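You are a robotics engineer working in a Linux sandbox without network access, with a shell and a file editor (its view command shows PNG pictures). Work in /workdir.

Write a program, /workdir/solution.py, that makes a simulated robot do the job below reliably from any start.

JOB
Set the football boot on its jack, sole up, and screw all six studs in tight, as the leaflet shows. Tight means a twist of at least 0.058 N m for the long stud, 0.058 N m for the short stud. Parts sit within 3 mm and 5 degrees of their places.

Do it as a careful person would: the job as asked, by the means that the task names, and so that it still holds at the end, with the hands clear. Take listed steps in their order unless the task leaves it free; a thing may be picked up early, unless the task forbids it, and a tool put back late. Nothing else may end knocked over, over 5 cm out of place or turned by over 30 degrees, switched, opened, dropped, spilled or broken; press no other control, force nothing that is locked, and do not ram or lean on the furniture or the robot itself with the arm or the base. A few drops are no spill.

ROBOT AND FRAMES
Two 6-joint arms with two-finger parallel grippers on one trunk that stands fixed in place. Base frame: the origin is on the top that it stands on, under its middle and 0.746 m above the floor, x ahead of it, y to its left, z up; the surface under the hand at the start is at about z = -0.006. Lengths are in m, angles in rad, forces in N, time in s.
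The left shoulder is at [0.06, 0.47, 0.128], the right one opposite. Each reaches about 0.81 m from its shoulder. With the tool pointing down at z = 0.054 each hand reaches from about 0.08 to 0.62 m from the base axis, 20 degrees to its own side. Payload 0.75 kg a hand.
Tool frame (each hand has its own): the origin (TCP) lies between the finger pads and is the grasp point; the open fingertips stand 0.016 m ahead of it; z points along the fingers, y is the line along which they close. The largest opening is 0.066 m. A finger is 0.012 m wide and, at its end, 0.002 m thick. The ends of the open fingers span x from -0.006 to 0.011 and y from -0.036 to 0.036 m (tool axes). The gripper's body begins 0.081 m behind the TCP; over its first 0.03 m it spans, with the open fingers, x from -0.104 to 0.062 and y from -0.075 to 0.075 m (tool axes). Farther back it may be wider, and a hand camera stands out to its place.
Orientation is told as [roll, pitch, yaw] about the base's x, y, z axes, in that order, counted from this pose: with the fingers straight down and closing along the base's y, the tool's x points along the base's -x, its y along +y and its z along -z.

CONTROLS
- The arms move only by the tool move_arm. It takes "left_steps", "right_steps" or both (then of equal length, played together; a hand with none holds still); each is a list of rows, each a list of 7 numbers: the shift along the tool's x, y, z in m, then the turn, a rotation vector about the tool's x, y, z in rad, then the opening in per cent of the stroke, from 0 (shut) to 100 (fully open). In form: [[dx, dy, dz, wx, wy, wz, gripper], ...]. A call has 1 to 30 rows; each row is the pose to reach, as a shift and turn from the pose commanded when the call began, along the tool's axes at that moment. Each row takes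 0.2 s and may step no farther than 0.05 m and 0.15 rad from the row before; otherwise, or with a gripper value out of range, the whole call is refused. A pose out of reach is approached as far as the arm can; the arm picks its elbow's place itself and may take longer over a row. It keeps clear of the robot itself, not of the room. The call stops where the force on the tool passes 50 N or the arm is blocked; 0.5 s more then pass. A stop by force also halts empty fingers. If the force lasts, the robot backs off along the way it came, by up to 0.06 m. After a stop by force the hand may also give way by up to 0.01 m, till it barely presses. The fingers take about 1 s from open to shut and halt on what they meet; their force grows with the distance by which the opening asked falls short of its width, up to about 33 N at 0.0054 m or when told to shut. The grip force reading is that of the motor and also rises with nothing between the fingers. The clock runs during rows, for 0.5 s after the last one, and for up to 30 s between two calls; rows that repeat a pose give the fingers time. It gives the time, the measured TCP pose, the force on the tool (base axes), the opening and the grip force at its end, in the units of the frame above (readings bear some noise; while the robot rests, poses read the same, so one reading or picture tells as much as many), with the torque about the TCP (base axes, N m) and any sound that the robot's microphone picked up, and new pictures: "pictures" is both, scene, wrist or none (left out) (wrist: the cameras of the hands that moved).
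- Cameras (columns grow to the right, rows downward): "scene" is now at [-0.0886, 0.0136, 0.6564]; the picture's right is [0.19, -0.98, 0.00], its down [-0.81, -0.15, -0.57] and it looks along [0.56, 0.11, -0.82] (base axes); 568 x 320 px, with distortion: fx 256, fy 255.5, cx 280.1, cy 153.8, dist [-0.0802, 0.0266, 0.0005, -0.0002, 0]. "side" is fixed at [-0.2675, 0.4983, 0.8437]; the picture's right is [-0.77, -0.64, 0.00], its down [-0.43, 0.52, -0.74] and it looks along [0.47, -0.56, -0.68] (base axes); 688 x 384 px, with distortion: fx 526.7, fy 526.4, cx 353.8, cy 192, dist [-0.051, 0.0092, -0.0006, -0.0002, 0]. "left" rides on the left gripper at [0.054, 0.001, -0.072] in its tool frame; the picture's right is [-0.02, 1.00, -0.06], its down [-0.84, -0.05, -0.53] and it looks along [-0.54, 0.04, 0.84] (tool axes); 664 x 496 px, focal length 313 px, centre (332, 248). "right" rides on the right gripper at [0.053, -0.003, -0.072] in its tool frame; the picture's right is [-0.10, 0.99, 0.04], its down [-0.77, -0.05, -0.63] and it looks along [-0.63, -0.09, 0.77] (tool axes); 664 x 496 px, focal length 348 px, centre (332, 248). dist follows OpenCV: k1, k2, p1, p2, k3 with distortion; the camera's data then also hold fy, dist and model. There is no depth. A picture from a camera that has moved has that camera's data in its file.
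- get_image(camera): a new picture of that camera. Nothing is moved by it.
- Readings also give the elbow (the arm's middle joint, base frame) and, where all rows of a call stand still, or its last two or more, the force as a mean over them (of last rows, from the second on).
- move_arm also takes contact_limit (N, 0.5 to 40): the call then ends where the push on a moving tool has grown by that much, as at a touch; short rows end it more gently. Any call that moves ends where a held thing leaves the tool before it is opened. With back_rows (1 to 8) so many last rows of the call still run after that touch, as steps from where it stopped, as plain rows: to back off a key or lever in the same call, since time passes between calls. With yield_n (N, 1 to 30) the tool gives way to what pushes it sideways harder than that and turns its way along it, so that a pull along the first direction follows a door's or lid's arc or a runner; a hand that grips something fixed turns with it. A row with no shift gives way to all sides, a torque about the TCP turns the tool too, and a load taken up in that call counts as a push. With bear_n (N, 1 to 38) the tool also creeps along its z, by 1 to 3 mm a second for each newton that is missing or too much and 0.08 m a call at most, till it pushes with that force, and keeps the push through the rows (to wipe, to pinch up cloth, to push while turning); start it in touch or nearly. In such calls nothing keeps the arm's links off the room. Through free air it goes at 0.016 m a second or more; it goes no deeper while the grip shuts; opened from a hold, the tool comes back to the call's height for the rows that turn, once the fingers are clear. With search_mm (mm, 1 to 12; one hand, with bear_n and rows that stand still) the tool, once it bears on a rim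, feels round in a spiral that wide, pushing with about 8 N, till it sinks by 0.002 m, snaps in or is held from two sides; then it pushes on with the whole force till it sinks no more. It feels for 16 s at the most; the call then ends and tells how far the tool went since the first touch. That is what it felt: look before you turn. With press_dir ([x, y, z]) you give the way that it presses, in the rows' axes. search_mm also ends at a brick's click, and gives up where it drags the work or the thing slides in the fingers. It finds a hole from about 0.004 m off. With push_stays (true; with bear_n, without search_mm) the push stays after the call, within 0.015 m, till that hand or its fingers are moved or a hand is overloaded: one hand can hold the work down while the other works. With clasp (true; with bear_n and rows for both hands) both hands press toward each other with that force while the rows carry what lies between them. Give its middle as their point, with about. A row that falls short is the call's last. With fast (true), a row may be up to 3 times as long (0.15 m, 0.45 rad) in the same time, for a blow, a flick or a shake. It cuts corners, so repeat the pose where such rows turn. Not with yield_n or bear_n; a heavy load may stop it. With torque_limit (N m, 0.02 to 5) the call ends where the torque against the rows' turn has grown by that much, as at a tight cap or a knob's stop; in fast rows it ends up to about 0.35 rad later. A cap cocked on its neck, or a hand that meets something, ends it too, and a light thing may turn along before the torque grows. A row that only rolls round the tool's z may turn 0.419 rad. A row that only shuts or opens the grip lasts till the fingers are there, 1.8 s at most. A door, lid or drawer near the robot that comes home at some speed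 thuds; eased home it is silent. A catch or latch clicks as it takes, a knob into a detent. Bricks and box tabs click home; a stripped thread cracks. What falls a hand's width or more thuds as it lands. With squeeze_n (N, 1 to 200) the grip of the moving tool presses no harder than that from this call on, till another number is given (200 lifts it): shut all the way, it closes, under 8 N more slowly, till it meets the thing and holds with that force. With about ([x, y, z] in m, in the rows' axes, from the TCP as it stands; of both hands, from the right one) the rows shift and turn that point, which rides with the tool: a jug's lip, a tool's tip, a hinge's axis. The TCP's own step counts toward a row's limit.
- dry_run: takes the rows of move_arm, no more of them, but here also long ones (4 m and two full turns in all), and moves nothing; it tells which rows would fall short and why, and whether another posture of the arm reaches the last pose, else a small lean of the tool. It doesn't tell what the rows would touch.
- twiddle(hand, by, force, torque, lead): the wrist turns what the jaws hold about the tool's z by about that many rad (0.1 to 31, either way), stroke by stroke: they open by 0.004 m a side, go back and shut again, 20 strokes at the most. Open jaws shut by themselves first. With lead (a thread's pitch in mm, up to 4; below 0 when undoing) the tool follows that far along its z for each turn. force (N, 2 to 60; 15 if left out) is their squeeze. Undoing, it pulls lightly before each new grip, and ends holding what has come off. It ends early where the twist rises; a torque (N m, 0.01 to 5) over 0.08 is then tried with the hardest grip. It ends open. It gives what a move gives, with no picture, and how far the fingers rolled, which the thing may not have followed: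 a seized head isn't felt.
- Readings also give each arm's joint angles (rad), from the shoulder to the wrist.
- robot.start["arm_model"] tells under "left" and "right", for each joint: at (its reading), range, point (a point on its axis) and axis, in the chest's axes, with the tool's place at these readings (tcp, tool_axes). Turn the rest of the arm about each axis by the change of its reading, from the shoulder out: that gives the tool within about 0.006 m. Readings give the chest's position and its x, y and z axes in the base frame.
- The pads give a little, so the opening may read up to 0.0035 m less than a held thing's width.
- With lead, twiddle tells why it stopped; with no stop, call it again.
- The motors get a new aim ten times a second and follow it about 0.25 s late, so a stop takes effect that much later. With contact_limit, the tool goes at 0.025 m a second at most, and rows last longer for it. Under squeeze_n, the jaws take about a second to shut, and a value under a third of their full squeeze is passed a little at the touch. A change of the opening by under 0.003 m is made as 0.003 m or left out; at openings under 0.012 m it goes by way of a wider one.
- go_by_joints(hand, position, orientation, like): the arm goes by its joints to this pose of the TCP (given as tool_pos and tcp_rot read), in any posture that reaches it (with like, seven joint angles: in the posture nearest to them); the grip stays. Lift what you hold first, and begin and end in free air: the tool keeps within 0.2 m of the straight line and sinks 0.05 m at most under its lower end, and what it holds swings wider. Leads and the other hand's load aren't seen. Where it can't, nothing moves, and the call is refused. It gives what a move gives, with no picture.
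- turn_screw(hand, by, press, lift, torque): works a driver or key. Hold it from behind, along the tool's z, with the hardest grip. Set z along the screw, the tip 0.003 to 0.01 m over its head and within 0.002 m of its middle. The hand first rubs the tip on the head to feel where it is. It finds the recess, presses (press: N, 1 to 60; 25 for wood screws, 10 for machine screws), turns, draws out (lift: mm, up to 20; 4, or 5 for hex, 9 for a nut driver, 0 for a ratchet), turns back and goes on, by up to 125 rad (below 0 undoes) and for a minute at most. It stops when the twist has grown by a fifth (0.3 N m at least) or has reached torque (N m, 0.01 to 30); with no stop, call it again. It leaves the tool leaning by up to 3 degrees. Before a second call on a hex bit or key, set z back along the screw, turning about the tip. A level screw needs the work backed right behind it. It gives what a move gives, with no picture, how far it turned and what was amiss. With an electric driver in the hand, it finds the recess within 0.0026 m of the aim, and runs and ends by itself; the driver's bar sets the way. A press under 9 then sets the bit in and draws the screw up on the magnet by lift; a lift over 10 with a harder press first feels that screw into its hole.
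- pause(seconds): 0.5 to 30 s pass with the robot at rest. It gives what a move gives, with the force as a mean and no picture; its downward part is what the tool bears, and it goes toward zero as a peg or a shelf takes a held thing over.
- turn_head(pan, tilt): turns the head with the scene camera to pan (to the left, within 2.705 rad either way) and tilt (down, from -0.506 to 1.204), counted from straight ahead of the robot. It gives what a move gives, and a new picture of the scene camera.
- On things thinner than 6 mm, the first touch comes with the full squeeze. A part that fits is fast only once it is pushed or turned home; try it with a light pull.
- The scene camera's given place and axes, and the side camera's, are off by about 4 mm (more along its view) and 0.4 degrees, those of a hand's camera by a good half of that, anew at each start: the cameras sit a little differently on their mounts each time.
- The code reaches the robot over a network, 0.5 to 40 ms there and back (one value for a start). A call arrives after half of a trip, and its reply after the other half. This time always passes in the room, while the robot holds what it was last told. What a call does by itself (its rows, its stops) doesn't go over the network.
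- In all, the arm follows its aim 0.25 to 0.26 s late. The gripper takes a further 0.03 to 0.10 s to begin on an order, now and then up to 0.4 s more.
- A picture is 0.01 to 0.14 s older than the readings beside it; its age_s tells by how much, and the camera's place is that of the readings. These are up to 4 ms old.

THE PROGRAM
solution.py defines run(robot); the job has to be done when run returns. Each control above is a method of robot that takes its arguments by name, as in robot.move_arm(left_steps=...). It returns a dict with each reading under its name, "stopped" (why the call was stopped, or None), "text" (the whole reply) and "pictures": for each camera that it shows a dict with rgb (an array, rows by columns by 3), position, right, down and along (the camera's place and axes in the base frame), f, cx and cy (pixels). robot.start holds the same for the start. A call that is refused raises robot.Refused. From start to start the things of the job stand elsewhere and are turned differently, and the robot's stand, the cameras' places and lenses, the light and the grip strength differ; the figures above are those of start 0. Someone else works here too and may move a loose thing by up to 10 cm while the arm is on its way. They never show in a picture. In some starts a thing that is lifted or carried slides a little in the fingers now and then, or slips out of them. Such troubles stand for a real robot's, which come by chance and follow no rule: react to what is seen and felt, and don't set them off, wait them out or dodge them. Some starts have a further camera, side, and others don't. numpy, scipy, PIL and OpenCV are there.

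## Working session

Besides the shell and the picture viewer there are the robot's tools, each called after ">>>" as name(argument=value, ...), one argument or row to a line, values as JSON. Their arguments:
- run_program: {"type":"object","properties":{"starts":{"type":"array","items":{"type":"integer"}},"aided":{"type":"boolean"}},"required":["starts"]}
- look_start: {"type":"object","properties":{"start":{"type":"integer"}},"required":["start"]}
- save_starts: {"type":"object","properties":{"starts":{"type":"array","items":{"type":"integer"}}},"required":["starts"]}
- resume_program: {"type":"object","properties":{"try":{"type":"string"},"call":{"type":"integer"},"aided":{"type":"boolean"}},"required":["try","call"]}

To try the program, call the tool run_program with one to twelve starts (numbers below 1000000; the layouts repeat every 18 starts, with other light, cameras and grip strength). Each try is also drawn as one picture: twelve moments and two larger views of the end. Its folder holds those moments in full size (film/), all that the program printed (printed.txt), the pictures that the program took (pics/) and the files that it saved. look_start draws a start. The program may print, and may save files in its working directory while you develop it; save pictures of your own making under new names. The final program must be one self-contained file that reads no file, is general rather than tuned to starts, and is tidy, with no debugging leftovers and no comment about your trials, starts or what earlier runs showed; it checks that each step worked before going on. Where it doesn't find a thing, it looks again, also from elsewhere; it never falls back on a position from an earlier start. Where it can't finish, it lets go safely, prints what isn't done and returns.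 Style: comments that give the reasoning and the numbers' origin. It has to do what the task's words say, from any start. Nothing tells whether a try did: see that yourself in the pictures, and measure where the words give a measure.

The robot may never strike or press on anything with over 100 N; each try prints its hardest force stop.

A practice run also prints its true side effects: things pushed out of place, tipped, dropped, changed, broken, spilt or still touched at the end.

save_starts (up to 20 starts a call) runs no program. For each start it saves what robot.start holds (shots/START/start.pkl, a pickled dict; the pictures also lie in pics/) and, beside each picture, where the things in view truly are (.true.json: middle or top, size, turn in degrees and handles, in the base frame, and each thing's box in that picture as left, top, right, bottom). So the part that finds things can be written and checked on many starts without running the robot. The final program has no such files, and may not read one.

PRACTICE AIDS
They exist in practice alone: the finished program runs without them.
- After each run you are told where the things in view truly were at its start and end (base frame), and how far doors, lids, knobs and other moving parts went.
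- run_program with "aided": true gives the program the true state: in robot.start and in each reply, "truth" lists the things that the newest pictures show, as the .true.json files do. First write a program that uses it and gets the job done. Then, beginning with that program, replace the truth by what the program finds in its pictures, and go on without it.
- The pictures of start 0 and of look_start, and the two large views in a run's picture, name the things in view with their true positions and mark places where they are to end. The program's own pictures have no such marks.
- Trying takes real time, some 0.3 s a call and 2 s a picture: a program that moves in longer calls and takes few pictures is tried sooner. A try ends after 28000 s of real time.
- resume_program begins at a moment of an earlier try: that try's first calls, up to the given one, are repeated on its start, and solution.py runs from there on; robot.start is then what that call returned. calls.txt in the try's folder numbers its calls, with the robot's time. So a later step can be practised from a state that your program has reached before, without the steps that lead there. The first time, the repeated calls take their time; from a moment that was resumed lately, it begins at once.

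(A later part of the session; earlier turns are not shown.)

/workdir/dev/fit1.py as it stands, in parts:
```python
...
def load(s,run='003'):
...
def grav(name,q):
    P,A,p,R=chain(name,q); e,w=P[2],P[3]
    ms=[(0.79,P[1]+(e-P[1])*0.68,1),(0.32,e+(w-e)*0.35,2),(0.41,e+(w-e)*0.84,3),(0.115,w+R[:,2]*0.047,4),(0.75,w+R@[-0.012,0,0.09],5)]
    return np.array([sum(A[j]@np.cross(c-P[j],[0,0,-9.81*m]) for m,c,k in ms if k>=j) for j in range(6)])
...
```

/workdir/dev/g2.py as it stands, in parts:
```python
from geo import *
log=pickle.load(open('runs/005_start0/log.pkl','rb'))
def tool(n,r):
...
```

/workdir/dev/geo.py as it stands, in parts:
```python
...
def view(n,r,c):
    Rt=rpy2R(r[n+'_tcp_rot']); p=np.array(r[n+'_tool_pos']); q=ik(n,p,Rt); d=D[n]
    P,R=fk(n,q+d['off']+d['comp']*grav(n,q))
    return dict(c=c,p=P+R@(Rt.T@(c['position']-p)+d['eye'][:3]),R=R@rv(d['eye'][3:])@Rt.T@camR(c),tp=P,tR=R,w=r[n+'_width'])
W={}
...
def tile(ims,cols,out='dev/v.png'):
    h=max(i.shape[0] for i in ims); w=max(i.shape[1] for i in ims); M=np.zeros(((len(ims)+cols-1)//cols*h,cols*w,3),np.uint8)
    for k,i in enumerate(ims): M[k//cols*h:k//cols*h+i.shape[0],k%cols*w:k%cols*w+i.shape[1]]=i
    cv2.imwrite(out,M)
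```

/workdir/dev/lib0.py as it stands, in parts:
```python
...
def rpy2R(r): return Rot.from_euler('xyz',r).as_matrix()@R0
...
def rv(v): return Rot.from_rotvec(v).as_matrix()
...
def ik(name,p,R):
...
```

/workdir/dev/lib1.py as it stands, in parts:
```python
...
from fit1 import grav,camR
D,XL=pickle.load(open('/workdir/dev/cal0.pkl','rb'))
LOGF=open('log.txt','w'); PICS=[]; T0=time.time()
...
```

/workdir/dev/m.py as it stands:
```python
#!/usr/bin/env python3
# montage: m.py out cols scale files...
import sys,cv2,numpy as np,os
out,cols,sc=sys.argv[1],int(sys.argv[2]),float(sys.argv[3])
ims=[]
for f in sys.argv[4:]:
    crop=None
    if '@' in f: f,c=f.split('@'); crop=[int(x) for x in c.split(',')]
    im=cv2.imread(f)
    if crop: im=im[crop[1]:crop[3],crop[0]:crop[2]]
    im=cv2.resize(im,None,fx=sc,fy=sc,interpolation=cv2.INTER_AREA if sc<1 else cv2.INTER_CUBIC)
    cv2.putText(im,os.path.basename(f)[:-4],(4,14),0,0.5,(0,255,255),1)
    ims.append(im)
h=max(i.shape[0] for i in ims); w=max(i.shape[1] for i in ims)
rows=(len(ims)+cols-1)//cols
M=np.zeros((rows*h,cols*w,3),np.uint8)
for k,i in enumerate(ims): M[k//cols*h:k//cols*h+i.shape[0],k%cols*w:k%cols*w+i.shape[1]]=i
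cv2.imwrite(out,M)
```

```bash
cd /workdir; D=$(ls -d runs/* | tail -1); cut -c1-190 $D/log.txt; rm -f dev/v.png; F=$(ls $D/pics/*_right.png | tail -n +2 | sed 's/$/@270,90,470,260/'); dev/m.py dev/v.png 6 1.3 $F
```

```text
settle 1 [-0.07 -0.52  0.01]
  aim [0.1 0.5] [ 0.9 -1. ] [ 1.5 -0.7] z 8.8 F None dq [ -4.69  -3.77  -7.19 -11.54   5.72   6.35]
  aim [ 0.9 -0.7] [-0.   0.2] z 6.2 F None dq [ -6.51  -4.42  -9.44 -13.75   3.41  10.34]
  aim [-0.4  1.4] [ 0.3 -0.3] z 4.4 F None dq [ -3.75 -10.03  -7.16  -5.32  -4.22   4.49]
  aim [-0.  -0.8] [ 0.6 -1.3] [0.6 0.4] z -0.4 F None dq [ 1.49 -6.46 -5.12 14.48 -3.52 -6.72]
closed 0.0154 32.7 [] [-1.02 -0.21 -0.47]
{'name': 'short stud', 'centre': [0.328, -0.309, 0.002], 'yaw': 40.0, 'tilt': 90, 'foot_top_z': [-0.006, 0.009]}
{'name': 'short stud', 'centre': [0.326, -0.313, 0.044], 'yaw': 79.0, 'tilt': 89, 'foot_top_z': [0.037, 0.052]} [ 0.33 -0.32  0.04] 0.0154
[ 0.21 -0.23  2.67  1.58  0.46 -1.93] [ 0.34 -0.08  2.35  1.16  0.82  1.33]
settle 1 [ 0.97 -0.77 -0.07]
{'name': 'short stud', 'centre': [0.321, -0.22, 0.031], 'yaw': -96.0, 'tilt': 1, 'foot_top_z': [0.021, 0.041]} [ 0.32 -0.22  0.03] 0.0154
  aim [-0.9  0.3] [0.  0.6] [ 1.  -0.6] [ 1.  -0.6] z 8.5 F None dq [-3.   -6.7  -5.93 -2.28 -0.1   3.  ]
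  aim [ 0.2 -0.2] [ 0.2 -0.2] [ 0.4 -0.1] [ 0.4 -0.1] z 7.2 F None dq [-3.57 -8.65 -5.21 -0.88  0.59  4.53]
  aim [ 0.7 -0.1] [0.2 0.3] [0.2 0.3] [0.1 0.5] z 5.3 F None dq [ -3.94  -8.39  -7.19 -16.04   0.55  12.53]
  aim [0.7 0.5] [-0.8 -0.6] [-1.4 -0.5] [0.7 0.6] z 3.2 F None dq [ -3.7   -7.06  -7.9  -11.42  -1.35   3.03]
  aim [1.  0.6] [1.  0.6] [-1.  -0.3] [ 0.1 -0. ] z 2.5 F None dq [-3.8  -8.11 -4.53 -3.71 -2.89 -0.45]
  aim [-0.5  0.1] [-0.5  0.1] [ 2.2 -0.6] [1.3 0.6] z -0.0 F None dq [ -3.34  -7.76  -3.44 -13.2    0.83   4.59]
{'name': 'short stud', 'centre': [0.319, -0.22, 0.021], 'yaw': -96.0, 'tilt': 1, 'foot_top_z': [0.011, 0.031]}
  aim [1.2 0.8] [-0.7 -0.1] [-0.3  0.4] [-0.1  0.6] z -1.3 F None dq [ -3.16  -7.72  -4.84 -16.12  -6.35  11.82]
  aim [-0.1  0.4] [-0.1  0.4] [-1.8 -1.4] [-0.4 -0.4] z -1.3 F None dq [ -1.53 -10.69  -6.28  -4.66  -8.66   0.77]
  aim [-0.2 -1. ] [ 0.4 -1. ] [ 0.4 -0.7] [ 0.4 -0.7] z -1.2 F None dq [ -4.06 -13.21  -6.16   8.11  10.03  -6.13]
{'name': 'short stud', 'centre': [0.32, -0.218, 0.02], 'yaw': -96.0, 'tilt': 1, 'foot_top_z': [0.01, 0.03]}
  aim [ 0.3 -0.8] [ 0.2 -0.9] [ 0.2 -0.9] [ 0. -1.] z -1.3 F None dq [ -1.24 -19.56  -8.49  10.19  16.13  -5.85]
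  aim [-0.  -0.9] [-0.1 -1. ] [-0.1 -1. ] [-0.2 -1. ] z -1.3 F None dq [  0.31 -24.89 -12.55  12.9   23.74  -1.82]
  aim [-0.3 -1.1] [-0.4 -1.1] [-0.5 -1. ] [-0.6 -1. ] z -1.3 F None dq [  2.2  -30.88 -16.78  17.73  28.6   -2.06]
{'name': 'short stud', 'centre': [0.321, -0.218, 0.02], 'yaw': -95.0, 'tilt': 1, 'foot_top_z': [0.01, 0.03]} [ 0.32 -0.22  0.01]
[]
{'name': 'short stud', 'centre': [0.317, -0.232, 0.017], 'yaw': -2.0, 'tilt': 90, 'foot_top_z': [0.01, 0.025]}
settle 3 [-0.65 -0.5  -0.91]
  aim [-0.5 -1. ] [ 0. -0.] z 8.6 F None dq [-11.9   -1.    -1.97  -6.69   3.18  -4.77]
  aim [-0.3 -0.5] [-0.3 -0.5] [-0.2 -1.1] z 6.7 F None dq [-13.08  -4.51  -3.97 -19.44   5.16  -0.68]
  aim [-0.6 -1.4] [-0.1  0.1] z 3.1 F None dq [-14.13  -6.02  -5.8   -8.66   3.73  -4.3 ]
  aim [ 0.2 -0.1] z -0.1 F None dq [ -7.24  -6.04  -7.94  15.5    2.82 -26.66]
closed 0.0154 33.3 [] [-0.75  0.59 -0.29]
{'name': 'short stud', 'centre': [0.257, -0.303, 0.002], 'yaw': 122.0, 'tilt': 90, 'foot_top_z': [-0.006, 0.009]}
{'name': 'short stud', 'centre': [0.258, -0.307, 0.049], 'yaw': 151.0, 'tilt': 91, 'foot_top_z': [0.042, 0.057]} [ 0.26 -0.31  0.05] 0.0154
[ 0.86 -0.53  2.88 -1.44  0.25  1.84] [ 0.37 -0.23  2.51  1.17  0.8   1.33]
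settle 2 [-0.21 -0.94 -0.78]
{'name': 'short stud', 'centre': [0.273, -0.232, 0.03], 'yaw': -95.0, 'tilt': 1, 'foot_top_z': [0.02, 0.04]} [ 0.27 -0.24  0.03] 0.0154
  aim [-0.2 -0.3] [-0.2 -0.3] [2.3 1. ] [0.5 0.5] z 7.4 F None dq [ -5.93  -6.42  -2.94 -17.04  -2.36  16.19]
  aim [-0.1  0.4] [-0.1  0.4] [ 0.3 -0.5] [ 0.2 -0.6] z 7.0 F None dq [ -7.11  -5.03  -3.94 -11.48   3.02  -0.21]
  aim [ 0.4 -0.8] [-1.5 -0.3] [0.7 1. ] [-0.2 -1.3] z 6.2 F None dq [-3.7  -7.93 -4.3  -6.51 -1.49  4.41]
  aim [-0.1 -1.8] [-0.1 -1.4] [1.5 0.9] [1.1 0.9] z 1.4 F None dq [ -3.93  -2.98  -4.89 -16.55   3.1    9.09]
  aim [-0.7  1.6] [-1.  -0.8] [-0.8 -0.7] [1.8 0.5] z 1.1 F None dq [ -1.76  -8.    -5.73 -15.16  -2.69   9.95]
  aim [1.8 0.2] [-0.3 -0.6] [-0.4 -0.5] [-0.3 -0. ] z -0.0 F None dq [-2.4  -5.94 -7.31 -2.05  0.19  2.09]
{'name': 'short stud', 'centre': [0.273, -0.232, 0.021], 'yaw': -95.0, 'tilt': 1, 'foot_top_z': [0.011, 0.031]}
  aim [-0.3  0. ] [-0.1  0. ] z -0.9 F None dq [-1.24 -9.59 -8.33 -9.08 -2.04  8.11]
  aim [-0.2 -0.2] z -1.3 F None dq [ -1.01 -13.43  -9.58 -14.67  -1.31  11.66]
  aim [-0.5 -1.2] [-0.5 -1.2] [-0.5 -1.1] [-0.4 -1.1] z -1.5 F None dq [ -0.12 -15.74 -12.03   8.65   9.86   4.64]
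{'name': 'short stud', 'centre': [0.273, -0.23, 0.02], 'yaw': -94.0, 'tilt': 1, 'foot_top_z': [0.01, 0.03]}
  aim [-0.5 -1.1] [-0.5 -1.1] [-0.6 -1. ] [-0.6 -1.1] z -1.5 F None dq [  0.13 -21.53 -16.84  13.49  17.94   2.05]
  aim [-0.6 -1. ] [-0.7 -1.1] [-0.6 -1.1] [-0.6 -1.1] z -1.5 F None dq [ -0.36 -27.44 -18.21  29.07  25.61  -5.82]
  aim [-0.6 -1. ] [-0.7 -1. ] [-0.7 -1. ] [-0.7 -1. ] z -1.6 F None dq [  1.33 -34.52 -22.72  34.33  29.48  -3.09]
{'name': 'short stud', 'centre': [0.274, -0.23, 0.02], 'yaw': -94.0, 'tilt': 1, 'foot_top_z': [0.01, 0.03]} [ 0.27 -0.24  0.01]
[]
{'name': 'short stud', 'centre': [0.271, -0.244, 0.017], 'yaw': 132.0, 'tilt': 90, 'foot_top_z': [0.01, 0.025]}
real 145.5412847995758
```

View /workdir/dev/v.png

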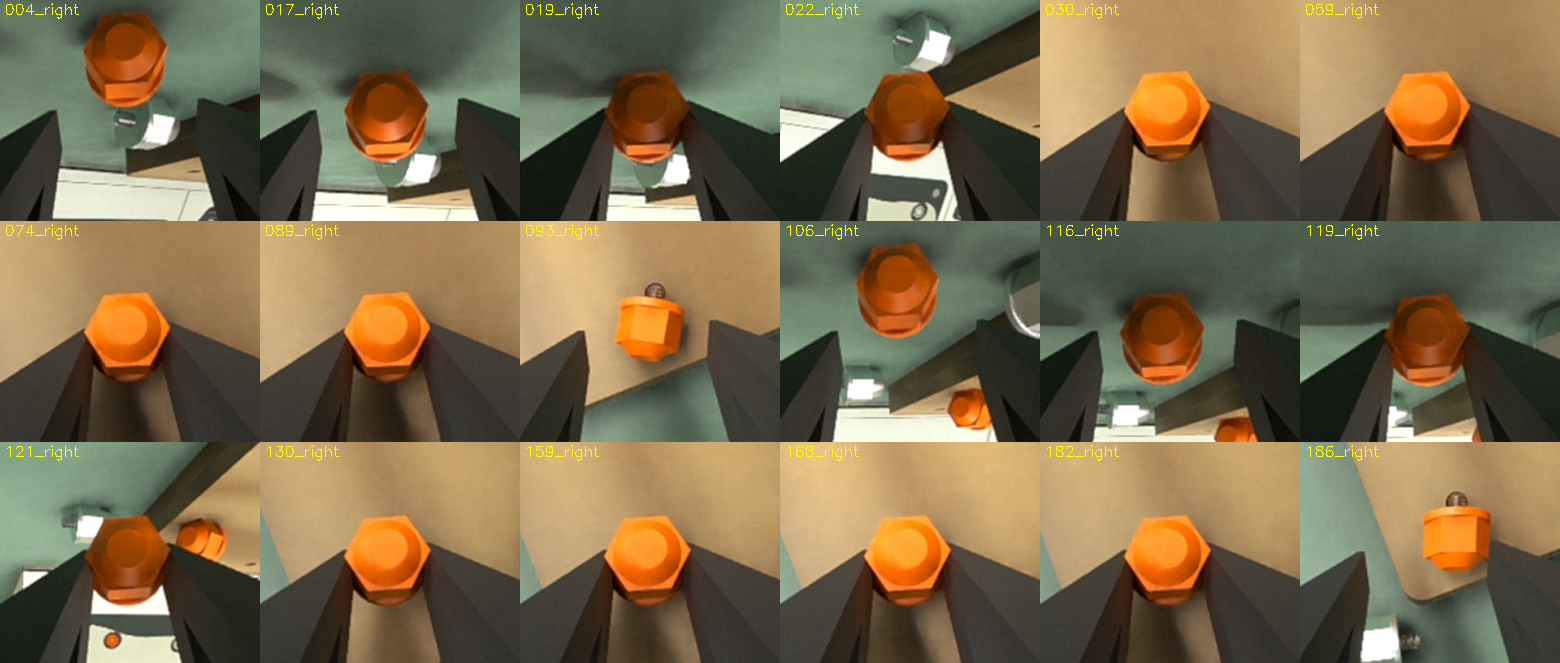

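```bash
cd /workdir
cat > dev/f2.py <<'E'
from fit1 import *
for s in (0,18):
  log=pickle.load(open(f'runs/003_start{s}/log.pkl','rb'))
  for a in('right','left'):
    rows=[];prev=None
    for n,r,c,cp,cR in log:
        if n!=a: continue
        if prev is not None and np.linalg.norm(prev[0]-cp)>1e-6:
            w=Rot.from_matrix(cR.T@prev[1]).as_rotvec(); qc=ik(n,cp,cR); qb=ik(n,cp+(prev[0]-cp)*.15,cR@rv(w*.15))
            q=ik(n,np.array(r[n+'_tool_pos']),rpy2R(r[n+'_tcp_rot'])); rows.append((qc-q,grav(n,q),np.clip((qc-qb)/.012,-1,1)))
        prev=cp,cR
    E,G,Dr=map(np.array,zip(*rows)); print(s,a)
    for j in range(6):
        A=np.column_stack([np.ones(len(E)),G[:,j],Dr[:,j]]); x=np.linalg.lstsq(A,E[:,j],rcond=None)[0]
        print('  ',j,x*1e3,'sd %.1f -> %.1f'%(E[:,j].std()*1e3,(E[:,j]-A@x).std()*1e3),'g',G[:,j].min().round(1),G[:,j].max().round(1))
E
python3 dev/f2.py
```

```text
0 right
   0 [-1.15  0.    3.25] sd 4.0 -> 2.8 g 0.0 0.0
   1 [ 6.38 -2.4  10.46] sd 9.5 -> 4.0 g 3.7 7.8
   2 [ 37.09 -10.33   7.39] sd 8.0 -> 4.6 g 3.5 3.9
   3 [12.72 -3.79  2.43] sd 4.1 -> 3.1 g -0.4 0.2
   4 [ 1.41 10.82  2.64] sd 3.5 -> 2.6 g -0.3 0.2
   5 [ -3.51 -23.71   6.81] sd 7.5 -> 3.9 g -0.0 0.0
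0 left
   0 [2.5  0.   3.61] sd 3.9 -> 2.4 g 0.0 0.0
   1 [43.15 -7.48 15.72] sd 13.3 -> 4.8 g 6.4 8.9
   2 [119.45 -31.44  11.18] sd 14.1 -> 9.4 g 3.7 4.1
   3 [-17.81 -13.88   1.95] sd 3.5 -> 1.5 g -0.3 0.3
   4 [-3.56 33.94  2.42] sd 6.0 -> 5.4 g -0.1 0.2
   5 [ 4.94 19.47  5.4 ] sd 6.3 -> 3.3 g -0.0 0.0
18 right
   0 [-2.84  0.    4.73] sd 5.0 -> 2.7 g 0.0 0.0
   1 [ 8.4  -2.94 10.34] sd 10.0 -> 5.2 g 3.7 7.8
   2 [ 50.92 -14.14   6.5 ] sd 7.4 -> 4.4 g 3.5 3.9
   3 [13.92 -3.87  3.06] sd 4.4 -> 2.9 g -0.4 0.2
   4 [ 3.   13.82  1.48] sd 3.9 -> 3.4 g -0.3 0.2
   5 [ -4.87 -94.09   7.45] sd 7.7 -> 3.4 g -0.0 0.0
18 left
   0 [0.26 0.   1.8 ] sd 2.5 -> 2.0 g 0.0 0.0
   1 [36.22 -4.63 14.41] sd 12.1 -> 3.9 g 6.4 8.8
   2 [29.36 -8.66  6.55] sd 7.2 -> 4.1 g 3.7 4.1
   3 [ -1.52 -10.56   0.85] sd 3.1 -> 2.3 g -0.2 0.3
   4 [ 0.75 -6.8   0.36] sd 3.7 -> 3.5 g -0.1 0.2
   5 [  3.25 106.09   4.86] sd 6.0 -> 2.7 g -0.0 0.0
```

```bash
cd /workdir; mkdir -p src
cat > build.sh <<'E'
#!/bin/bash
cd /workdir; cat src/[0-9]*.py > sol.py; cat sol.py "$@" > solution.py; python3 -m py_compile solution.py
E
chmod +x build.sh
cat > src/00_head.py <<'E'
"""Set the football boot on its jack, sole up, and screw its six studs in tight."""

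import itertools
import math

import cv2
import numpy as np
from scipy import ndimage
from scipy.optimize import least_squares
from scipy.spatial.transform import Rotation

MM = 0.001
UP = np.array([0.0, 0.0, 1.0])
RANDOM = np.random.default_rng(0)


class Trouble(Exception):
    """A step did not work; the message says which."""


E
cat > src/10_geometry.py <<'E'
# ---------------------------------------------------------------- geometry
# A pose is a 4 x 4 matrix that takes a thing's own frame into the base frame.

def unit(v):
    v = np.asarray(v, float)
    return v / np.maximum(np.linalg.norm(v, axis=-1, keepdims=True), 1e-12)


def length(v):
    return float(np.linalg.norm(v))


def rot_y(angle):
    c, s = math.cos(angle), math.sin(angle)
    return np.array([[c, 0, s], [0, 1, 0], [-s, 0, c]])


def rot_z(angle):
    c, s = math.cos(angle), math.sin(angle)
    return np.array([[c, -s, 0], [s, c, 0], [0, 0, 1]])


def turn(vector):
    return Rotation.from_rotvec(vector).as_matrix()


def turn_of(matrix):
    return Rotation.from_matrix(matrix[:3, :3]).as_rotvec()


def pose(axes=np.eye(3), at=(0, 0, 0)):
    matrix = np.eye(4)
    matrix[:3, :3], matrix[:3, 3] = axes, at
    return matrix


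def shift(by):
    return pose(at=by)


def inverse(matrix):
    return pose(matrix[:3, :3].T, -matrix[:3, :3].T @ matrix[:3, 3])


def carry(matrix, points):
    """Points of a thing's own frame, in the frame that its pose is given in."""
    return np.asarray(points) @ matrix[:3, :3].T + matrix[:3, 3]


def axes_from(z, x):
    """Axes with this z, and with x as near to the given one as can be."""
    z = unit(z)
    y = unit(np.cross(z, x))
    return np.column_stack([np.cross(y, z), y, z])


def heading(vector):
    return math.atan2(vector[1], vector[0])


def angle_between(a, b):
    return math.acos(np.clip(unit(a) @ unit(b), -1, 1))


def between(a, b, part):
    axes = a[:3, :3] @ turn(part * turn_of(inverse(a) @ b))
    return pose(axes, a[:3, 3] + part * (b[:3, 3] - a[:3, 3]))


def straight(a, b, step, turn_step=0.12):
    """Poses on the straight way from a to b, a itself left out."""
    way = inverse(a) @ b
    count = max(1, math.ceil(max(length(way[:3, 3]) / step, length(turn_of(way)) / turn_step)))
    return [between(a, b, k / count) for k in range(1, count + 1)]


def varied(matrix, changes):
    """One pose for each row of changes: a shift and a turn, in the pose's own axes."""
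    steps = np.tile(np.eye(4), (len(changes), 1, 1))
    steps[:, :3, 3], steps[:, :3, :3] = changes[:, :3], turn(changes[:, 3:6])
    return matrix @ steps


def grid(*axes):
    return np.stack(np.meshgrid(*axes, indexing="ij"), -1)


def climb(score, start, spread, rounds=8, count=120):
    """Maximise a score of many rows of numbers at once, by sampling round the best ones."""
    best, spread = np.array(start, float), np.array(spread, float)
    middle, top = best, -np.inf
    for _ in range(rounds):
        trials = middle + spread * RANDOM.standard_normal((count, len(best)))
        trials[0], trials[1] = best, middle
        values = score(trials)
        elite = trials[np.argsort(-values)[:max(5, count // 12)]]
        best, middle, top = elite[0], elite.mean(0), values.max()
        spread = 0.35 * spread + 0.65 * elite.std(0)
    return best, float(top)


# -------------------------------------------------------------- kinematics
# Links and ranges are those of robot.start["arm_model"]. The six angles are waist, shoulder,
# elbow, forearm roll, wrist bend and wrist roll, counted as the right arm counts them.

SHOULDER = {"left": np.array([0.06, 0.47, 0.128]), "right": np.array([0.06, -0.47, 0.128])}
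UPPER_ARM, CRANK, FOREARM, HAND = 0.3059, 0.196, 0.3, 0.1998
# Inside the true ranges, and off the stretched elbow and wrist, where the arm is ill to steer.
LOWEST = np.array([-2.9, -1.6, 0.5, -2.85, 0.3, -2.85])
HIGHEST = np.array([2.9, 1.15, 3.0, 2.85, 2.08, 2.85])
OPEN = 0.066


def chain(side, q):
    """The elbow, the wrist and the tool's pose at these joint angles."""
    waist = rot_z(q[0])
    elbow = SHOULDER[side] + UPPER_ARM * (waist @ rot_y(q[1] + CRANK))[:, 2]
    forearm = waist @ rot_y(q[1] + q[2])
    wrist = elbow + FOREARM * forearm[:, 2]
    tool = forearm @ rot_z(q[3]) @ rot_y(q[4]) @ rot_z(q[5])
    return elbow, wrist, pose(tool, wrist + HAND * tool[:, 2])


def tool_pose(side, q):
    return chain(side, q)[2]


def joints_for(side, tool):
    """The joint angles for a tool pose, elbow up; out of reach, the elbow comes out straight."""
    wrist = tool[:3, 3] - HAND * tool[:3, 2] - SHOULDER[side]
    cosine = (wrist @ wrist - UPPER_ARM ** 2 - FOREARM ** 2) / (2 * UPPER_ARM * FOREARM)
    bend = math.acos(min(1, max(-1, cosine)))
    lean = (math.atan2(math.hypot(wrist[0], wrist[1]), wrist[2])
            - math.atan2(FOREARM * math.sin(bend), UPPER_ARM + FOREARM * math.cos(bend)))
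    rest = (rot_z(heading(wrist)) @ rot_y(lean + bend)).T @ tool[:3, :3]
    return np.array([heading(wrist), lean - CRANK, bend + CRANK, heading(rest[:, 2]),
                     math.acos(min(1, max(-1, rest[2, 2]))), math.atan2(rest[2, 1], -rest[2, 0])])


def in_range(q):
    return bool(np.all(q >= LOWEST) and np.all(q <= HIGHEST))


def awkwardness(q):
    """0 for an easy posture; grows by 1 for each joint that is at the end of its range."""
    room = np.minimum(q - LOWEST, HIGHEST - q)
    return float(np.sum(np.clip(1 - room / 0.5, 0, None) ** 2) + 0.05 * q[3] ** 2)


# --------------------------------------------------------------- obstacles

def box(frame, low, high, rounding=0.0):
    """A solid between two corners in a frame, its upright edges rounded by this radius."""
    low, high = np.array(low, float), np.array(high, float)
    return frame @ shift((low + high) / 2), (high - low) / 2, rounding


def rod(a, b, radius):
    frame = pose(axes_from(np.subtract(b, a), [0.3, 1, 0.1]), a)
    return box(frame, [-radius, -radius, 0], [radius, radius, length(np.subtract(b, a))], radius)


class Solids:
    """Boxes, packed so that many points are tested against all of them at once."""

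    def __init__(self, boxes):
        backs = np.array([inverse(frame) for frame, _, _ in boxes])
        self.axes, self.offsets = backs[:, :3, :3], backs[:, :3, 3:]
        self.halves = np.array([half for _, half, _ in boxes])[:, :, None]
        self.roundings = np.array([rounding for _, _, rounding in boxes])[:, None]

    def local(self, points):
        return self.axes @ np.reshape(points, (-1, 3)).T + self.offsets

    def distance(self, points):
        """From each point to the nearest solid; negative inside one."""
        x, y, z = (np.abs(self.local(points)) - self.halves).transpose(1, 0, 2)
        x, y = x + self.roundings, y + self.roundings
        flat = np.where((x > 0) & (y > 0), np.sqrt(x * x + y * y), np.maximum(x, y))
        flat -= self.roundings
        out = np.where((flat > 0) & (z > 0), np.sqrt(flat * flat + z * z), np.maximum(flat, z))
        return out.min(0)

    def hide(self, eye, points):
        """Which points have a solid between them and the eye."""
        start = self.local(eye)
        way = self.local(points) - start + 1e-12
        first, second = (-self.halves - start) / way, (self.halves - start) / way
        enter, leave = np.minimum(first, second).max(1), np.maximum(first, second).min(1)
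        return ((enter < leave) & (enter < 1) & (leave > 0)).any(0)


def finger_points(opening, sign):
    """Points on one finger in the tool frame: a wedge, as measured in pictures of the hand."""
    points = []
    for z in (16, 12, 8, 3, -3, -10, -18, -27, -37, -48, -60):
        low, high = -1 - 0.28 * (16 - z), 9.5 + 0.29 * (16 - z)
        outside = np.interp(z, [-60, -40, 0, 16], [29, 24, 7.5, 2])
        across = np.linspace(low, high, 3 + int((high - low) / 13))
        points += [(x, y, z) for x in across for y in (0.07 * (16 - z), outside)]
    return (np.array(points) * MM + [0, opening / 2, 0]) * [1, sign, 1]


def hand_balls(opening):
    """The hand as rows of x, y, z and radius in the tool frame."""
    fingers = np.vstack([finger_points(opening, 1), finger_points(opening, -1)])
    body = [(x, y, -98, 20) for x in (-18, 18) for y in (-60, -30, 0, 30, 60)]     # the rail
    body += [(53, 0, -72, 13), (45, 0, -88, 14)]                                   # the camera
    body += [(x, y, z, 20) for x, z in ((-50, -110), (-86, -100), (-86, -130), (-50, -140))
             for y in (-12, 12)]                                                   # the bracket
    body += [(0, 0, z, 40) for z in (-135, -165, -200)]                            # the motors
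    # The farther from the tip, the coarser the points lie, so they get some thickness there.
    return np.vstack([np.column_stack([fingers, 0.06 * (0.016 - fingers[:, 2])]),
                      np.array(body) * MM])


def moved_balls(frame, balls):
    return np.column_stack([carry(frame, balls[:, :3]), balls[:, 3]])


E
cat > src/20_arm.py <<'E'
# -------------------------------------------------------------------- arms

# How far each joint's command must lead it before it moves (rad), from slow to-and-fro steps.
FRICTION = np.array([3.5, 10.5, 6.5, 2.5, 1.5, 6.0]) * 0.001
NO_LOAD = np.zeros((0, 4))


class Arm:
    """One arm, steered by where its tool truly is.

    The joints read wrong by constant offsets, and the two long links bend a little with
    reach; `errors` holds these (6 + 2 numbers) and the camera's error on its bracket (6).
    A command must also lead the reading by the joint's sag and friction.
    """

    def __init__(self, robot, side, obstacles):
        self.robot, self.side, self.obstacles = robot, side, obstacles
        self.errors = np.zeros(14)
        self.opening = OPEN
        self.load = NO_LOAD       # balls round what is held, in the tool frame
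        self.margin = 0.03        # kept free on the way; less once the errors are known
        self.read(robot.start)
        self.forget_command()

    def read(self, reply):
        self.reply = reply
        axes = Rotation.from_euler("xyz", reply[self.side + "_tcp_rot"]).as_matrix()
        self.as_read = pose(axes @ np.diag([-1, 1, -1]), reply[self.side + "_tool_pos"])
        self.q_read = joints_for(self.side, self.as_read)
        self.width = reply[self.side + "_width"]

    def forget_command(self):
        """The robot has moved its command by itself: count on from where the arm is."""
        self.command, self.sag = self.q_read.copy(), np.zeros(6)

    @staticmethod
    def joint_error(q, errors):
        outer = FOREARM * math.sin(q[1] + q[2])
        reach = UPPER_ARM * math.sin(q[1] + CRANK) + outer
        return errors[:6] + [0, errors[6] * (reach - 0.4), errors[7] * (outer - 0.28), 0, 0, 0]

    @property
    def q(self):
        return self.q_read + self.joint_error(self.q_read, self.errors)

    @property
    def tool(self):
        return tool_pose(self.side, self.q)

    def send(self, commands, **options):
        """Play joint commands as rows; gives the reason if the robot stopped them."""
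        for first in range(0, len(commands), 30):
            part = commands[first:first + 30]
            back = inverse(tool_pose(self.side, self.command))
            ways = [back @ tool_pose(self.side, q) for q in part]
            grip = min(100.0, 100 * self.opening / OPEN)
            rows = [[*map(float, way[:3, 3]), *map(float, turn_of(way)), grip] for way in ways]
            self.read(self.robot.move_arm(**{self.side + "_steps": rows}, **options))
            self.command = part[-1]
            if self.reply["stopped"] or "bear_n" in options:
                self.forget_command()
                return self.reply["stopped"]
        return None

    def follow(self, path, free=True, **options):
        """Go through these true joint angles. In free air, the lag that is left tells the sag."""
        before = last = self.q_read
        lead = np.clip(self.command - self.q_read - self.sag, -FRICTION, FRICTION)
        commands = []
        for q in path:
            wanted = q - self.joint_error(q - self.errors[:6], self.errors)
            # Steps of 3 mrad and more take up all the friction; smaller ones only a share.
            lead = np.clip(lead + (wanted - last) * FRICTION / 0.0015, -FRICTION, FRICTION)
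            commands.append(wanted + self.sag + lead)
            last = wanted
        stopped = self.send(commands + commands[-1:], **options)
        if free and not stopped:
            lead, moved = self.command - self.q_read - self.sag, self.q_read - before
            expected = np.where(np.abs(moved) > 0.002, self.command - last - self.sag,
                                np.clip(lead, -FRICTION, FRICTION))
            self.sag += 0.8 * (lead - expected)
        return stopped

    def line(self, goal, step=0.015, **options):
        path = [joints_for(self.side, tool) for tool in straight(self.tool, goal, step)]
        return self.follow(path, **options)

    def settle(self, goal, point=(0, 0, 0), within=1.0 * MM, along=1.5 * MM, tries=5):
        """Bring a point of the tool frame to where the goal pose has it; gives the miss.

        The wrist has far less friction than shoulder and elbow, so it alone makes the last
        corrections across the tool, at the price of a fraction of a degree.
        """
        target = carry(goal, point)
        for _ in range(tries):
            tool = self.tool
            miss = tool[:3, :3].T @ (target - carry(tool, point))
            if abs(miss[2]) > along or length(turn_of(inverse(tool) @ goal)) > 0.03:
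                self.line(goal)
            elif length(miss[:2]) > within:
                self.swing(miss, point)
            else:
                break
        return target - carry(self.tool, point)

    def swing(self, by, point, **options):
        """Move a point across the tool (tool axes) by turning the hand about the wrist."""
        swing = turn(np.array([-by[1], by[0], 0]) / (HAND + point[2]))
        goal = self.tool @ pose(swing, -HAND * UP) @ shift(HAND * UP)
        return self.follow([joints_for(self.side, goal)], **options)

    def grip(self, opening, **options):
        self.opening = opening
        self.send([self.command] * 2, **options)
        return self.width

    def clearance(self, q, solids, balls):
        """The least gap between the solids and this arm with these balls on its tool."""
        elbow, wrist, tool = chain(self.side, q)
        links = np.vstack([np.linspace(elbow, wrist, 7), (elbow + SHOULDER[self.side]) / 2])
        gaps = solids.distance(np.vstack([carry(tool, balls[:, :3]), links]))
        return float(np.min(gaps - np.r_[balls[:, 3], [0.045] * len(links)]))

    def surroundings(self):
        return Solids(self.obstacles(self)), np.vstack([hand_balls(self.opening), self.load])

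    def solids(self):
        """This arm as an obstacle to the other."""
        elbow, wrist, tool = chain(self.side, self.q)
        half = self.width / 2
        return [rod(SHOULDER[self.side], elbow, 0.05), rod(elbow, wrist, 0.045),
                box(tool, [-0.04, -0.04, -0.24], [0.04, 0.04, -0.08], 0.02),
                box(tool, [-0.106, -0.03, -0.16], [0.065, 0.03, -0.06]),
                box(tool, [-0.036, -0.077, -0.12], [0.036, 0.077, -0.06]),
                box(tool, [-0.024, -half - 0.03, -0.06], [0.033, half + 0.03, -0.02]),
                box(tool, [-0.012, -half - 0.015, -0.02], [0.021, half + 0.015, 0.016])]

    def route(self, goal):
        """Joint-space corners of a clear way to the goal, or None."""
        solids, balls = self.surroundings()
        start = self.q
        ends = [(q, self.clearance(q, solids, balls) - MM) for q in (start, goal)]

        def clear(q):
            # Next to an end that is itself tight, the way need only open out gradually.
            needed = min(self.margin, *(gap + 0.03 * np.abs(q - end).max() for end, gap in ends))
            return self.clearance(q, solids, balls) >= needed

        def open_way(a, b):
            count = math.ceil(span(a, b) / 0.015) + 1
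            return all(clear(a + (b - a) * part)
                       for part in RANDOM.permutation(np.linspace(0, 1, count)))

        def span(a, b):
            # About the farthest that any part of the arm goes: each joint's lever, in m.
            return float(np.abs(b - a) @ [0.5, 0.5, 0.4, 0.2, 0.2, 0.11])

        if open_way(start, goal):
            return [start, goal]
        trees = [[[start]], [[goal]]]
        for attempt in range(600):
            own, other = trees[attempt % 2], trees[1 - attempt % 2]
            wide = min(1.0, 0.15 + attempt / 200)
            q = start + (goal - start) * RANDOM.uniform(-0.1, 1.1)
            q += wide * RANDOM.standard_normal(6) * [0.5, 0.3, 0.4, 0.7, 0.5, 0.9]
            q[1:3] -= RANDOM.uniform(0, 0.25, 2)        # there is more room higher up
            q = np.clip(q, LOWEST, HIGHEST)
            branch = min(own, key=lambda path: span(path[-1], q))
            if not (clear(q) and open_way(branch[-1], q)):
                continue
            own.append(branch + [q])
            for facing in sorted(other, key=lambda path: span(path[-1], q))[:3]:
                if open_way(q, facing[-1]):
                    corners = own[-1] + facing[::-1]
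                    return corners[::-1] if attempt % 2 else corners
        return None

    def travel(self, goal, pace=1.0):
        """Go to a tool pose by a clear way."""
        q = joints_for(self.side, goal)
        corners = self.route(q) if length(tool_pose(self.side, q) - goal) < MM else None
        if corners is None:
            raise Trouble(f"the {self.side} arm finds no clear way")
        path = []
        for a, b in zip(corners, corners[1:]):
            fine = np.linspace(a, b, 201)
            tools = np.array([tool_pose(self.side, q) for q in fine])
            # Rows needed for each fine step, with room under the limits of 0.05 m and 0.15 rad.
            steps = np.diff(tools, axis=0)
            rows = np.maximum(np.linalg.norm(steps[:, :3, 3], axis=1) / 0.034,
                              np.linalg.norm(steps[:, :3, :3], axis=(1, 2)) / 2 ** 0.5 / 0.115)
            rows = np.r_[0, np.cumsum(np.maximum(rows, np.abs(b - a).max() / 200 / 0.25))] / pace
            marks = np.linspace(0, rows[-1], math.ceil(rows[-1]) + 1)
            marks = np.r_[0.3 * marks[1:2], marks[1:]]      # a short first row takes up friction
            path += [a + (b - a) * part for part in np.interp(marks, rows, np.linspace(0, 1, 201))]
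        stopped = self.follow(path) if path else None
        if stopped:
            raise Trouble(f"the {self.side} arm was stopped on its way: {stopped}")

    def park(self):
        """Out to its own side, where it hides nothing and is in nobody's way."""
        place = SHOULDER[self.side] + [0.24, 0, 0.14]
        if length(self.tool[:3, 3] - place) > 0.04:
            self.travel(pose(np.diag([-1.0, 1, -1]), place))


E
cat > src/30_view.py <<'E'
# ---------------------------------------------------------------- pictures

def sample(image, pixels):
    """The image between its pixels, 0 outside it. A pixel's middle lies at + 0.5."""
    flat = np.clip(pixels, -9, 9999).astype(np.float32).reshape(-1, 2) - 0.5
    count = len(flat)
    flat = np.pad(flat, ((0, 512 - count % 512), (0, 0))).reshape(-1, 512, 2)
    values = cv2.remap(image, flat, None, cv2.INTER_LINEAR)
    return values.reshape(-1, *image.shape[2:])[:count].reshape(pixels.shape[:-1] + image.shape[2:])


def blur(image, sigma):
    return cv2.GaussianBlur(image.astype(np.float32), (0, 0), sigma)


def redness(rgb):
    return np.log((rgb[..., 0] + 8.0) / (rgb[..., 1] + 8.0))


def is_orange(rgb):
    # Wood is at most half as far from grey as the studs' plastic is.
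    red, green, blue = np.moveaxis(rgb.astype(np.float32), -1, 0)
    return (red > 1.45 * green) & (red > 3.2 * blue) & (red > 50)


def is_blue(rgb):
    red, green, blue = np.moveaxis(rgb.astype(np.float32), -1, 0)
    return (blue > 1.55 * red + 10) & (blue > 1.22 * green + 5)


class View:
    """A picture with its camera. A hand camera's place follows the arm's known errors."""

    def __init__(self, picture, arm=None):
        self.rgb, self.arm = np.ascontiguousarray(picture["rgb"], np.uint8), arm
        self.focal = np.array([picture["f"], picture.get("fy", picture["f"])])
        self.centre = np.array([picture["cx"], picture["cy"]])
        self.radial = picture.get("dist", (0, 0))[:2]       # the other terms are under 0.2 px
        axes = axes_from(picture["along"], picture["right"])
        self.camera = pose(axes, picture["position"])
        self.edge_maps = {}
        self.free = np.ones(self.rgb.shape[:2], np.uint8)   # 0 where the fingers are
        if arm:
            self.q_read, self.width = arm.q_read, arm.width
            self.bracket = inverse(arm.as_read) @ self.camera
            self.place(arm.errors)
            self.mask_fingers()

    def place(self, errors):
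        self.tool = tool_pose(self.arm.side, self.q_read + Arm.joint_error(self.q_read, errors))
        self.mount = self.bracket @ pose(cv2.Rodrigues(errors[11:14])[0], errors[8:11])
        self.camera = self.tool @ self.mount

    def mask_fingers(self):
        self.free[:] = 1
        for sign in (1, -1):
            pixels = self.project(carry(self.tool, finger_points(self.width, sign)))
            hull = cv2.convexHull(np.clip(pixels, -3000, 3000).astype(np.int32))
            cv2.fillConvexPoly(self.free, hull, 0)
        self.free = cv2.erode(self.free, np.ones((7, 7), np.uint8), borderValue=0)

    @property
    def eye(self):
        return self.camera[:3, 3]

    def project(self, points):
        local = (np.asarray(points) - self.eye) @ self.camera[:3, :3]
        flat = local[..., :2] / np.maximum(local[..., 2:], 1e-3)
        if self.radial[0]:
            square = np.minimum(np.sum(flat ** 2, -1, keepdims=True), 3)
            flat = flat * (1 + self.radial[0] * square + self.radial[1] * square ** 2)
        return self.centre + self.focal * flat

    def ray(self, pixels):
        flat = bent = (np.asarray(pixels) - self.centre) / self.focal
        for _ in range(5):
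            square = np.sum(flat ** 2, -1, keepdims=True)
            flat = bent / (1 + self.radial[0] * square + self.radial[1] * square ** 2)
        return unit(np.concatenate([flat, np.ones_like(square)], -1)) @ self.camera[:3, :3].T

    def on_level(self, pixels, height):
        ray = self.ray(pixels)
        return self.eye + ray * (height - self.eye[2]) / np.minimum(ray[..., 2:], -1e-3)

    def pixels_per_m(self, point):
        return self.focal[0] / max((point - self.eye) @ self.camera[:3, 2], 0.01)

    def sees(self, points, solids=None):
        points = np.asarray(points)
        seen = sample(self.free, self.project(points)) > 0
        seen &= (points - self.eye) @ self.camera[:3, 2] > 0.02
        return seen & ~solids.hide(self.eye, points).reshape(seen.shape) if solids else seen

    def colours(self, points):
        return sample(self.rgb, self.project(points))

    def edge_map(self, sigma):
        """Colour edges as vectors at twice their normal's angle, 0 to 1 long.

        Each is measured against the strongest edge close by, so a faint outline counts
        nearly as much as a glint, and grain (some 2 grey levels a pixel) hardly at all.
        """
        if sigma not in self.edge_maps:
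            smooth = blur(16 * np.sqrt(self.rgb.astype(np.float32)), sigma)
            dx, dy = (cv2.Scharr(smooth, -1, *way) / 32 for way in ((1, 0), (0, 1)))
            xx, yy, xy = (dx * dx).sum(2), (dy * dy).sum(2), (dx * dy).sum(2)
            size = np.sqrt(xx + yy) + 1e-6
            near = cv2.dilate(size, np.ones((2 * round(2 * sigma) + 1,) * 2, np.uint8))
            weight = 1 / (size * (near + 3.5 / sigma))
            self.edge_maps[sigma] = np.dstack([(xx - yy) * weight, 2 * xy * weight])
        return self.edge_maps[sigma]

    def edge_match(self, poses, points, ways, sigma):
        """For each pose and model edge point, -1 to 1: how well an edge runs along it there."""
        axes, at = poses[:, :3, :3].transpose(0, 2, 1), poses[:, None, :3, 3]
        pixels = self.project(points @ axes + at)
        way = unit(self.project((points + 0.2 * MM * ways) @ axes + at) - pixels)
        found = sample(self.edge_map(sigma), pixels)
        return (found[..., 0] * (way[..., 1] ** 2 - way[..., 0] ** 2)
                - found[..., 1] * 2 * way[..., 0] * way[..., 1])

    def spots(self, darkness, radii, least):
        """The middles of round spots in an image of darkness, the plainest first."""
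        layers = []
        for radius in radii:
            smooth = blur(darkness, radius * 0.7)
            xx, yy, xy = (cv2.Sobel(smooth, -1, *way) / 4 for way in ((2, 0), (0, 2), (1, 1)))
            # The smaller curvature: large on a spot, but not along a line or an edge.
            layers.append((-(xx + yy) / 2 - np.hypot((xx - yy) / 2, xy)) * radius ** 2)
        strength = np.max(layers, 0) * self.free
        peak = (strength == cv2.dilate(strength, np.ones((9, 9), np.uint8))) & (strength > least)
        rows, columns = np.nonzero(peak)
        order = np.argsort(-strength[rows, columns])[:60]
        return np.column_stack([columns, rows])[order] + 0.5


def outline(corners, spacing, closed=True):
    """Evenly spaced points along a line through these corners, and its direction at each."""
    corners = np.array(corners, float)
    if closed:
        corners = np.vstack([corners, corners[:1]])
    sides = np.diff(corners, axis=0)
    ends = np.r_[0, np.cumsum(np.linalg.norm(sides, axis=1))]
    count = max(2, round(ends[-1] / spacing))
    marks = (np.arange(count) + 0.5) * ends[-1] / count
    side = np.searchsorted(ends, marks) - 1
    ways = unit(sides[side])
    return corners[side] + ways * (marks - ends[side])[:, None], ways


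def ring(radius, height=0.0, corners=36, phase=0.0):
    angles = phase + np.arange(corners) * 2 * math.pi / corners
    return np.column_stack([radius * np.cos(angles), radius * np.sin(angles),
                            np.full(corners, height)])


def joined(outlines):
    return tuple(np.vstack(part) for part in zip(*outlines))


def find_shape(view, frame, edges, reach):
    """The pixel of a small shape's origin, sought this many pixels round its expected place.

    Gives the pixel and how well the shape fits there (0 to 1).
    """
    points, ways = edges
    across = view.camera[:3, :2].T / view.pixels_per_m(frame[:3, 3])

    def score(offsets, sigma=0.8):
        poses = np.tile(frame, (len(offsets), 1, 1))
        poses[:, :3, 3] += offsets @ across
        return view.edge_match(poses, points, ways, sigma).mean(1)

    steps = np.arange(-reach, reach + 0.1, 1.0)
    offsets = grid(steps, steps).reshape(-1, 2)
    best, fit = climb(score, offsets[np.argmax(score(offsets))], [0.5, 0.5], 4, 40)
    return view.project(frame[:3, 3] + best @ across), fit


def match_pattern(view, points, spots, reach, within):
    """Pair known points with spots, allowing for a camera that points off by `reach` rad.

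    Two pairs fix a shift, turn and small zoom of the picture; the one that brings most points
    to `within` pixels of a spot wins. Gives {index of the point: pixel}.
    """
    as_complex = np.array([1, 1j])
    expected, found = view.project(points) @ as_complex, spots @ as_complex
    near = [np.nonzero(np.abs(found - pixel) < reach * view.focal[0])[0] for pixel in expected]
    best, pairs = 0, {}
    for i, j in itertools.combinations(range(len(points)), 2):
        for a, b in itertools.product(near[i], near[j]):
            zoom = (found[b] - found[a]) / (expected[j] - expected[i])
            if abs(zoom - 1) > 1.3 * reach:
                continue
            gaps = np.abs((found[a] + zoom * (expected - expected[i]))[:, None] - found)
            value = (np.clip(1.5 - 0.5 * gaps.min(1) / within, 0, None) @ (gaps.min(1) < within)
                     - abs(found[a] - expected[i]) / view.focal[0])
            if value > best:
                best = value
                pairs = {k: spots[row.argmin()] for k, row in enumerate(gaps) if row.min() < within}
    return pairs


E
./build.sh
cat > dev/s1.py <<'E'
import sys; sys.path.insert(0,'/workdir')
from sol import *
import pickle,json
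np.set_printoptions(precision=1,suppress=True,linewidth=170)
def rect(hx,hy,z): return outline(np.array([[hx,hy,z],[-hx,hy,z],[-hx,-hy,z],[hx,-hy,z]])*MM,0.004)
for s in range(18):
    st=pickle.load(open(f'shots/{s}/start.pkl','rb')); v=View(st['pictures']['scene']); T=json.load(open(f'shots/{s}/pics/000_scene.true.json'))['things']
    sc=T[0]['size'][0]/.182; tz=T[0]['foot_top_z'][0]
    G=grid(np.arange(0.1,0.45,.003),np.arange(-.36,.36,.003),[0.005])[:,:,0]; o=v.colours(G).astype(float); tab=np.median(o.reshape(-1,3),0)
    red=np.clip((redness(v.rgb)-redness(tab))/.3,0,1).astype(np.float32)
    dark=np.clip(np.log((tab[1]+8)/(v.rgb[...,1]+8.))/.5,-.5,1).astype(np.float32)*(1-red)*~is_blue(v.rgb)
    out=[]
    for im,hx,hy,z in((red,42,73,13),(dark.astype(np.float32),93,53,8)):
        def score(X,d):
            P=varied(np.eye(4),np.column_stack([X[:,:2],np.full(len(X),tz),np.zeros((len(X),2)),X[:,2]]))
            f=lambda pts: sample(im,v.project(pts*sc@P[:,:3,:3].transpose(0,2,1)+P[:,None,:3,3])).mean(1)
            return f(rect(hx-d,hy-d,z)[0])-f(rect(hx+d,hy+d,z)[0])
        X=grid(np.arange(.15,.42,.01),np.arange(-.35,.2,.01),np.radians(np.arange(-120,-59,10))).reshape(-1,3)
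        x=X[np.argmax(score(X,12))]; x,f=climb(lambda X:score(X,2)+score(X,5),x,[.005,.005,.1],12,200); out.append(x)
    r,j=out; print(s,'%.3f'%sc,'jack',j[:2]*1e3,round(np.degrees(j[2]),1),'rack rel',(rot_z(-j[2])[:2,:2]@(r-j)[:2])*1e3/sc,round(np.degrees(r[2]-j[2]),1),round(f,2))
E
python3 dev/s1.py
```

```text
0 1.000 jack [265.5 -17.6] -76.8 rack rel [182.5   5.1] 0.2 0.68
1 0.945 jack [324.3  40.2] -89.5 rack rel [192.5   1.3] -0.2 0.99
2 0.967 jack [246.5   4.6] -103.3 rack rel [203.1   4.4] 0.6 0.66
3 0.962 jack [270.  -85.1] -104.0 rack rel [203.2   2.1] -0.8 0.66
4 1.016 jack [226.   18.5] -81.6 rack rel [194.5   6.5] 0.7 0.52
5 1.016 jack [213.  75.] -81.3 rack rel [192.8   4.9] 0.5 0.56
6 0.945 jack [275.4  40.2] -95.3 rack rel [208.1   3.7] -0.1 0.88
7 0.945 jack [317.4  52.4] -81.8 rack rel [191.9   4.3] 0.3 0.45
8 0.956 jack [288.2 -25. ] -96.7 rack rel [205.1   7.8] -0.1 0.61
9 0.984 jack [272.7 -24.1] -77.3 rack rel [201.8   7.3] 1.0 0.75
10 0.995 jack [285.2  32.5] -89.4 rack rel [197.8   4.6] -0.1 0.96
11 0.962 jack [256.  -10.8] -97.9 rack rel [189.2   3.3] 0.4 0.78
12 0.978 jack [269.  -13.6] -81.7 rack rel [186.2   3.3] 0.0 0.56
13 0.978 jack [250.4 -32.9] -103.7 rack rel [202.7   4.1] -0.4 0.44
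14 1.000 jack [263.3  -3.6] -79.8 rack rel [183.  -64.5] -15.9 0.34
15 0.989 jack [244.2  23.3] -81.8 rack rel [182.6   3.8] 0.7 0.81
16 0.962 jack [291.4  77.9] -85.7 rack rel [188.5   0.1] 0.3 0.68
17 0.995 jack [237.2   6.2] -98.1 rack rel [183.    5.3] 0.6 0.42
```

```bash
cd /workdir
cat > dev/t1.py <<'E'
import sys; sys.path.insert(0,'/workdir')
from sol import *
import pickle,json
np.set_printoptions(precision=2,suppress=True,linewidth=170)
class Rb:
    def __init__(s,st): s.start=st
def mk(n,r,c,err=None):
    a=Arm(Rb(r),n,None)
    if err is not None: a.errors=err
    return View(c,a)
D,XL=pickle.load(open('dev/cal0.pkl','rb'))
def tips(x,w):
    o=[]
    for s in(1,-1):
        A=np.array([x[0],x[2],x[3]]); B=np.array([x[1],x[2],x[3]+x[9]]); C=B+[0,x[4],0]
        for a,b,n in((A+[-x[5],x[6],-14],A,12),(A,B,8),(C,C+[x[7],x[8],-14],12)):
            p,d=outline([a,b],length(a-b)/n,False); o.append(((p*MM+[0,w/2,0])*[1,s,1]+[0,x[10]*MM,0],d*[1,s,1]))
    return joined(o)
log=pickle.load(open('runs/005_start0/log.pkl','rb'))
V=[mk(n,r,c,np.r_[D[n]['off'],0,0,D[n]['eye']]) for n,r,c,_,_ in [log[i] for i in(4,9,10,11)]]
x=np.array([-1,9.5,0,16,1.5,3.9,1,4,4.8,0,0])
for sg,sp in((2,.8),(1,.4),(.7,.2)):
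    x,f=climb(lambda X:np.array([np.mean([v.edge_match(v.tool[None],*tips(x,v.width),sg).mean() for v in V]) for x in X]),x,[sp]*9+[0,sp],16,100); print(x,f)
O=[]
for s in range(18):
    st=pickle.load(open(f'shots/{s}/start.pkl','rb'))
    for n in('left','right'):
        v=mk(n,st,st['pictures'][n]); e=tips(x,0.066)
        sc=lambda X,sg: v.edge_match(varied(v.tool,np.column_stack([X,0*X])),*e,sg).mean(1)
        g=np.arange(-9,9.1,1)*MM; X=grid(g,g,g).reshape(-1,3); b=X[np.argmax(sc(X,2.5))]
        b,f=climb(lambda X:sc(X,1.5),b,[MM]*3); b,f=climb(lambda X:sc(X,.7),b,[.3*MM]*3); O.append(np.r_[b*1e3,f])
O=np.array(O); print(O[:,3]); print(O[::2].mean(0),O[1::2].mean(0),O.std(0),np.abs(O).max(0))
E
python3 dev/t1.py
```

```text
[-1.99  8.01 -0.   15.69  1.7   4.96  1.44  3.81  4.59  0.    0.14] 0.8308706663017553
[-2.02  7.71  0.   15.91  2.26  4.97  1.44  3.63  4.76  0.    0.16] 0.7814346973219521
[-2.01  7.65  0.01 16.02  2.27  5.11  1.46  3.6   4.78  0.    0.16] 0.7494285549470305
[0.81 0.73 0.83 0.82 0.77 0.71 0.79 0.78 0.68 0.72 0.82 0.74 0.82 0.82 0.75 0.74 0.79 0.68 0.82 0.81 0.79 0.77 0.82 0.68 0.74 0.8  0.81 0.65 0.79 0.78 0.74 0.79 0.8
 0.79 0.76 0.74]
[-0.48 -0.37  0.27  0.79] [ 0.41 -0.34  0.48  0.75] [1.49 1.21 1.86 0.05] [4.85 2.93 3.76 0.83]
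```

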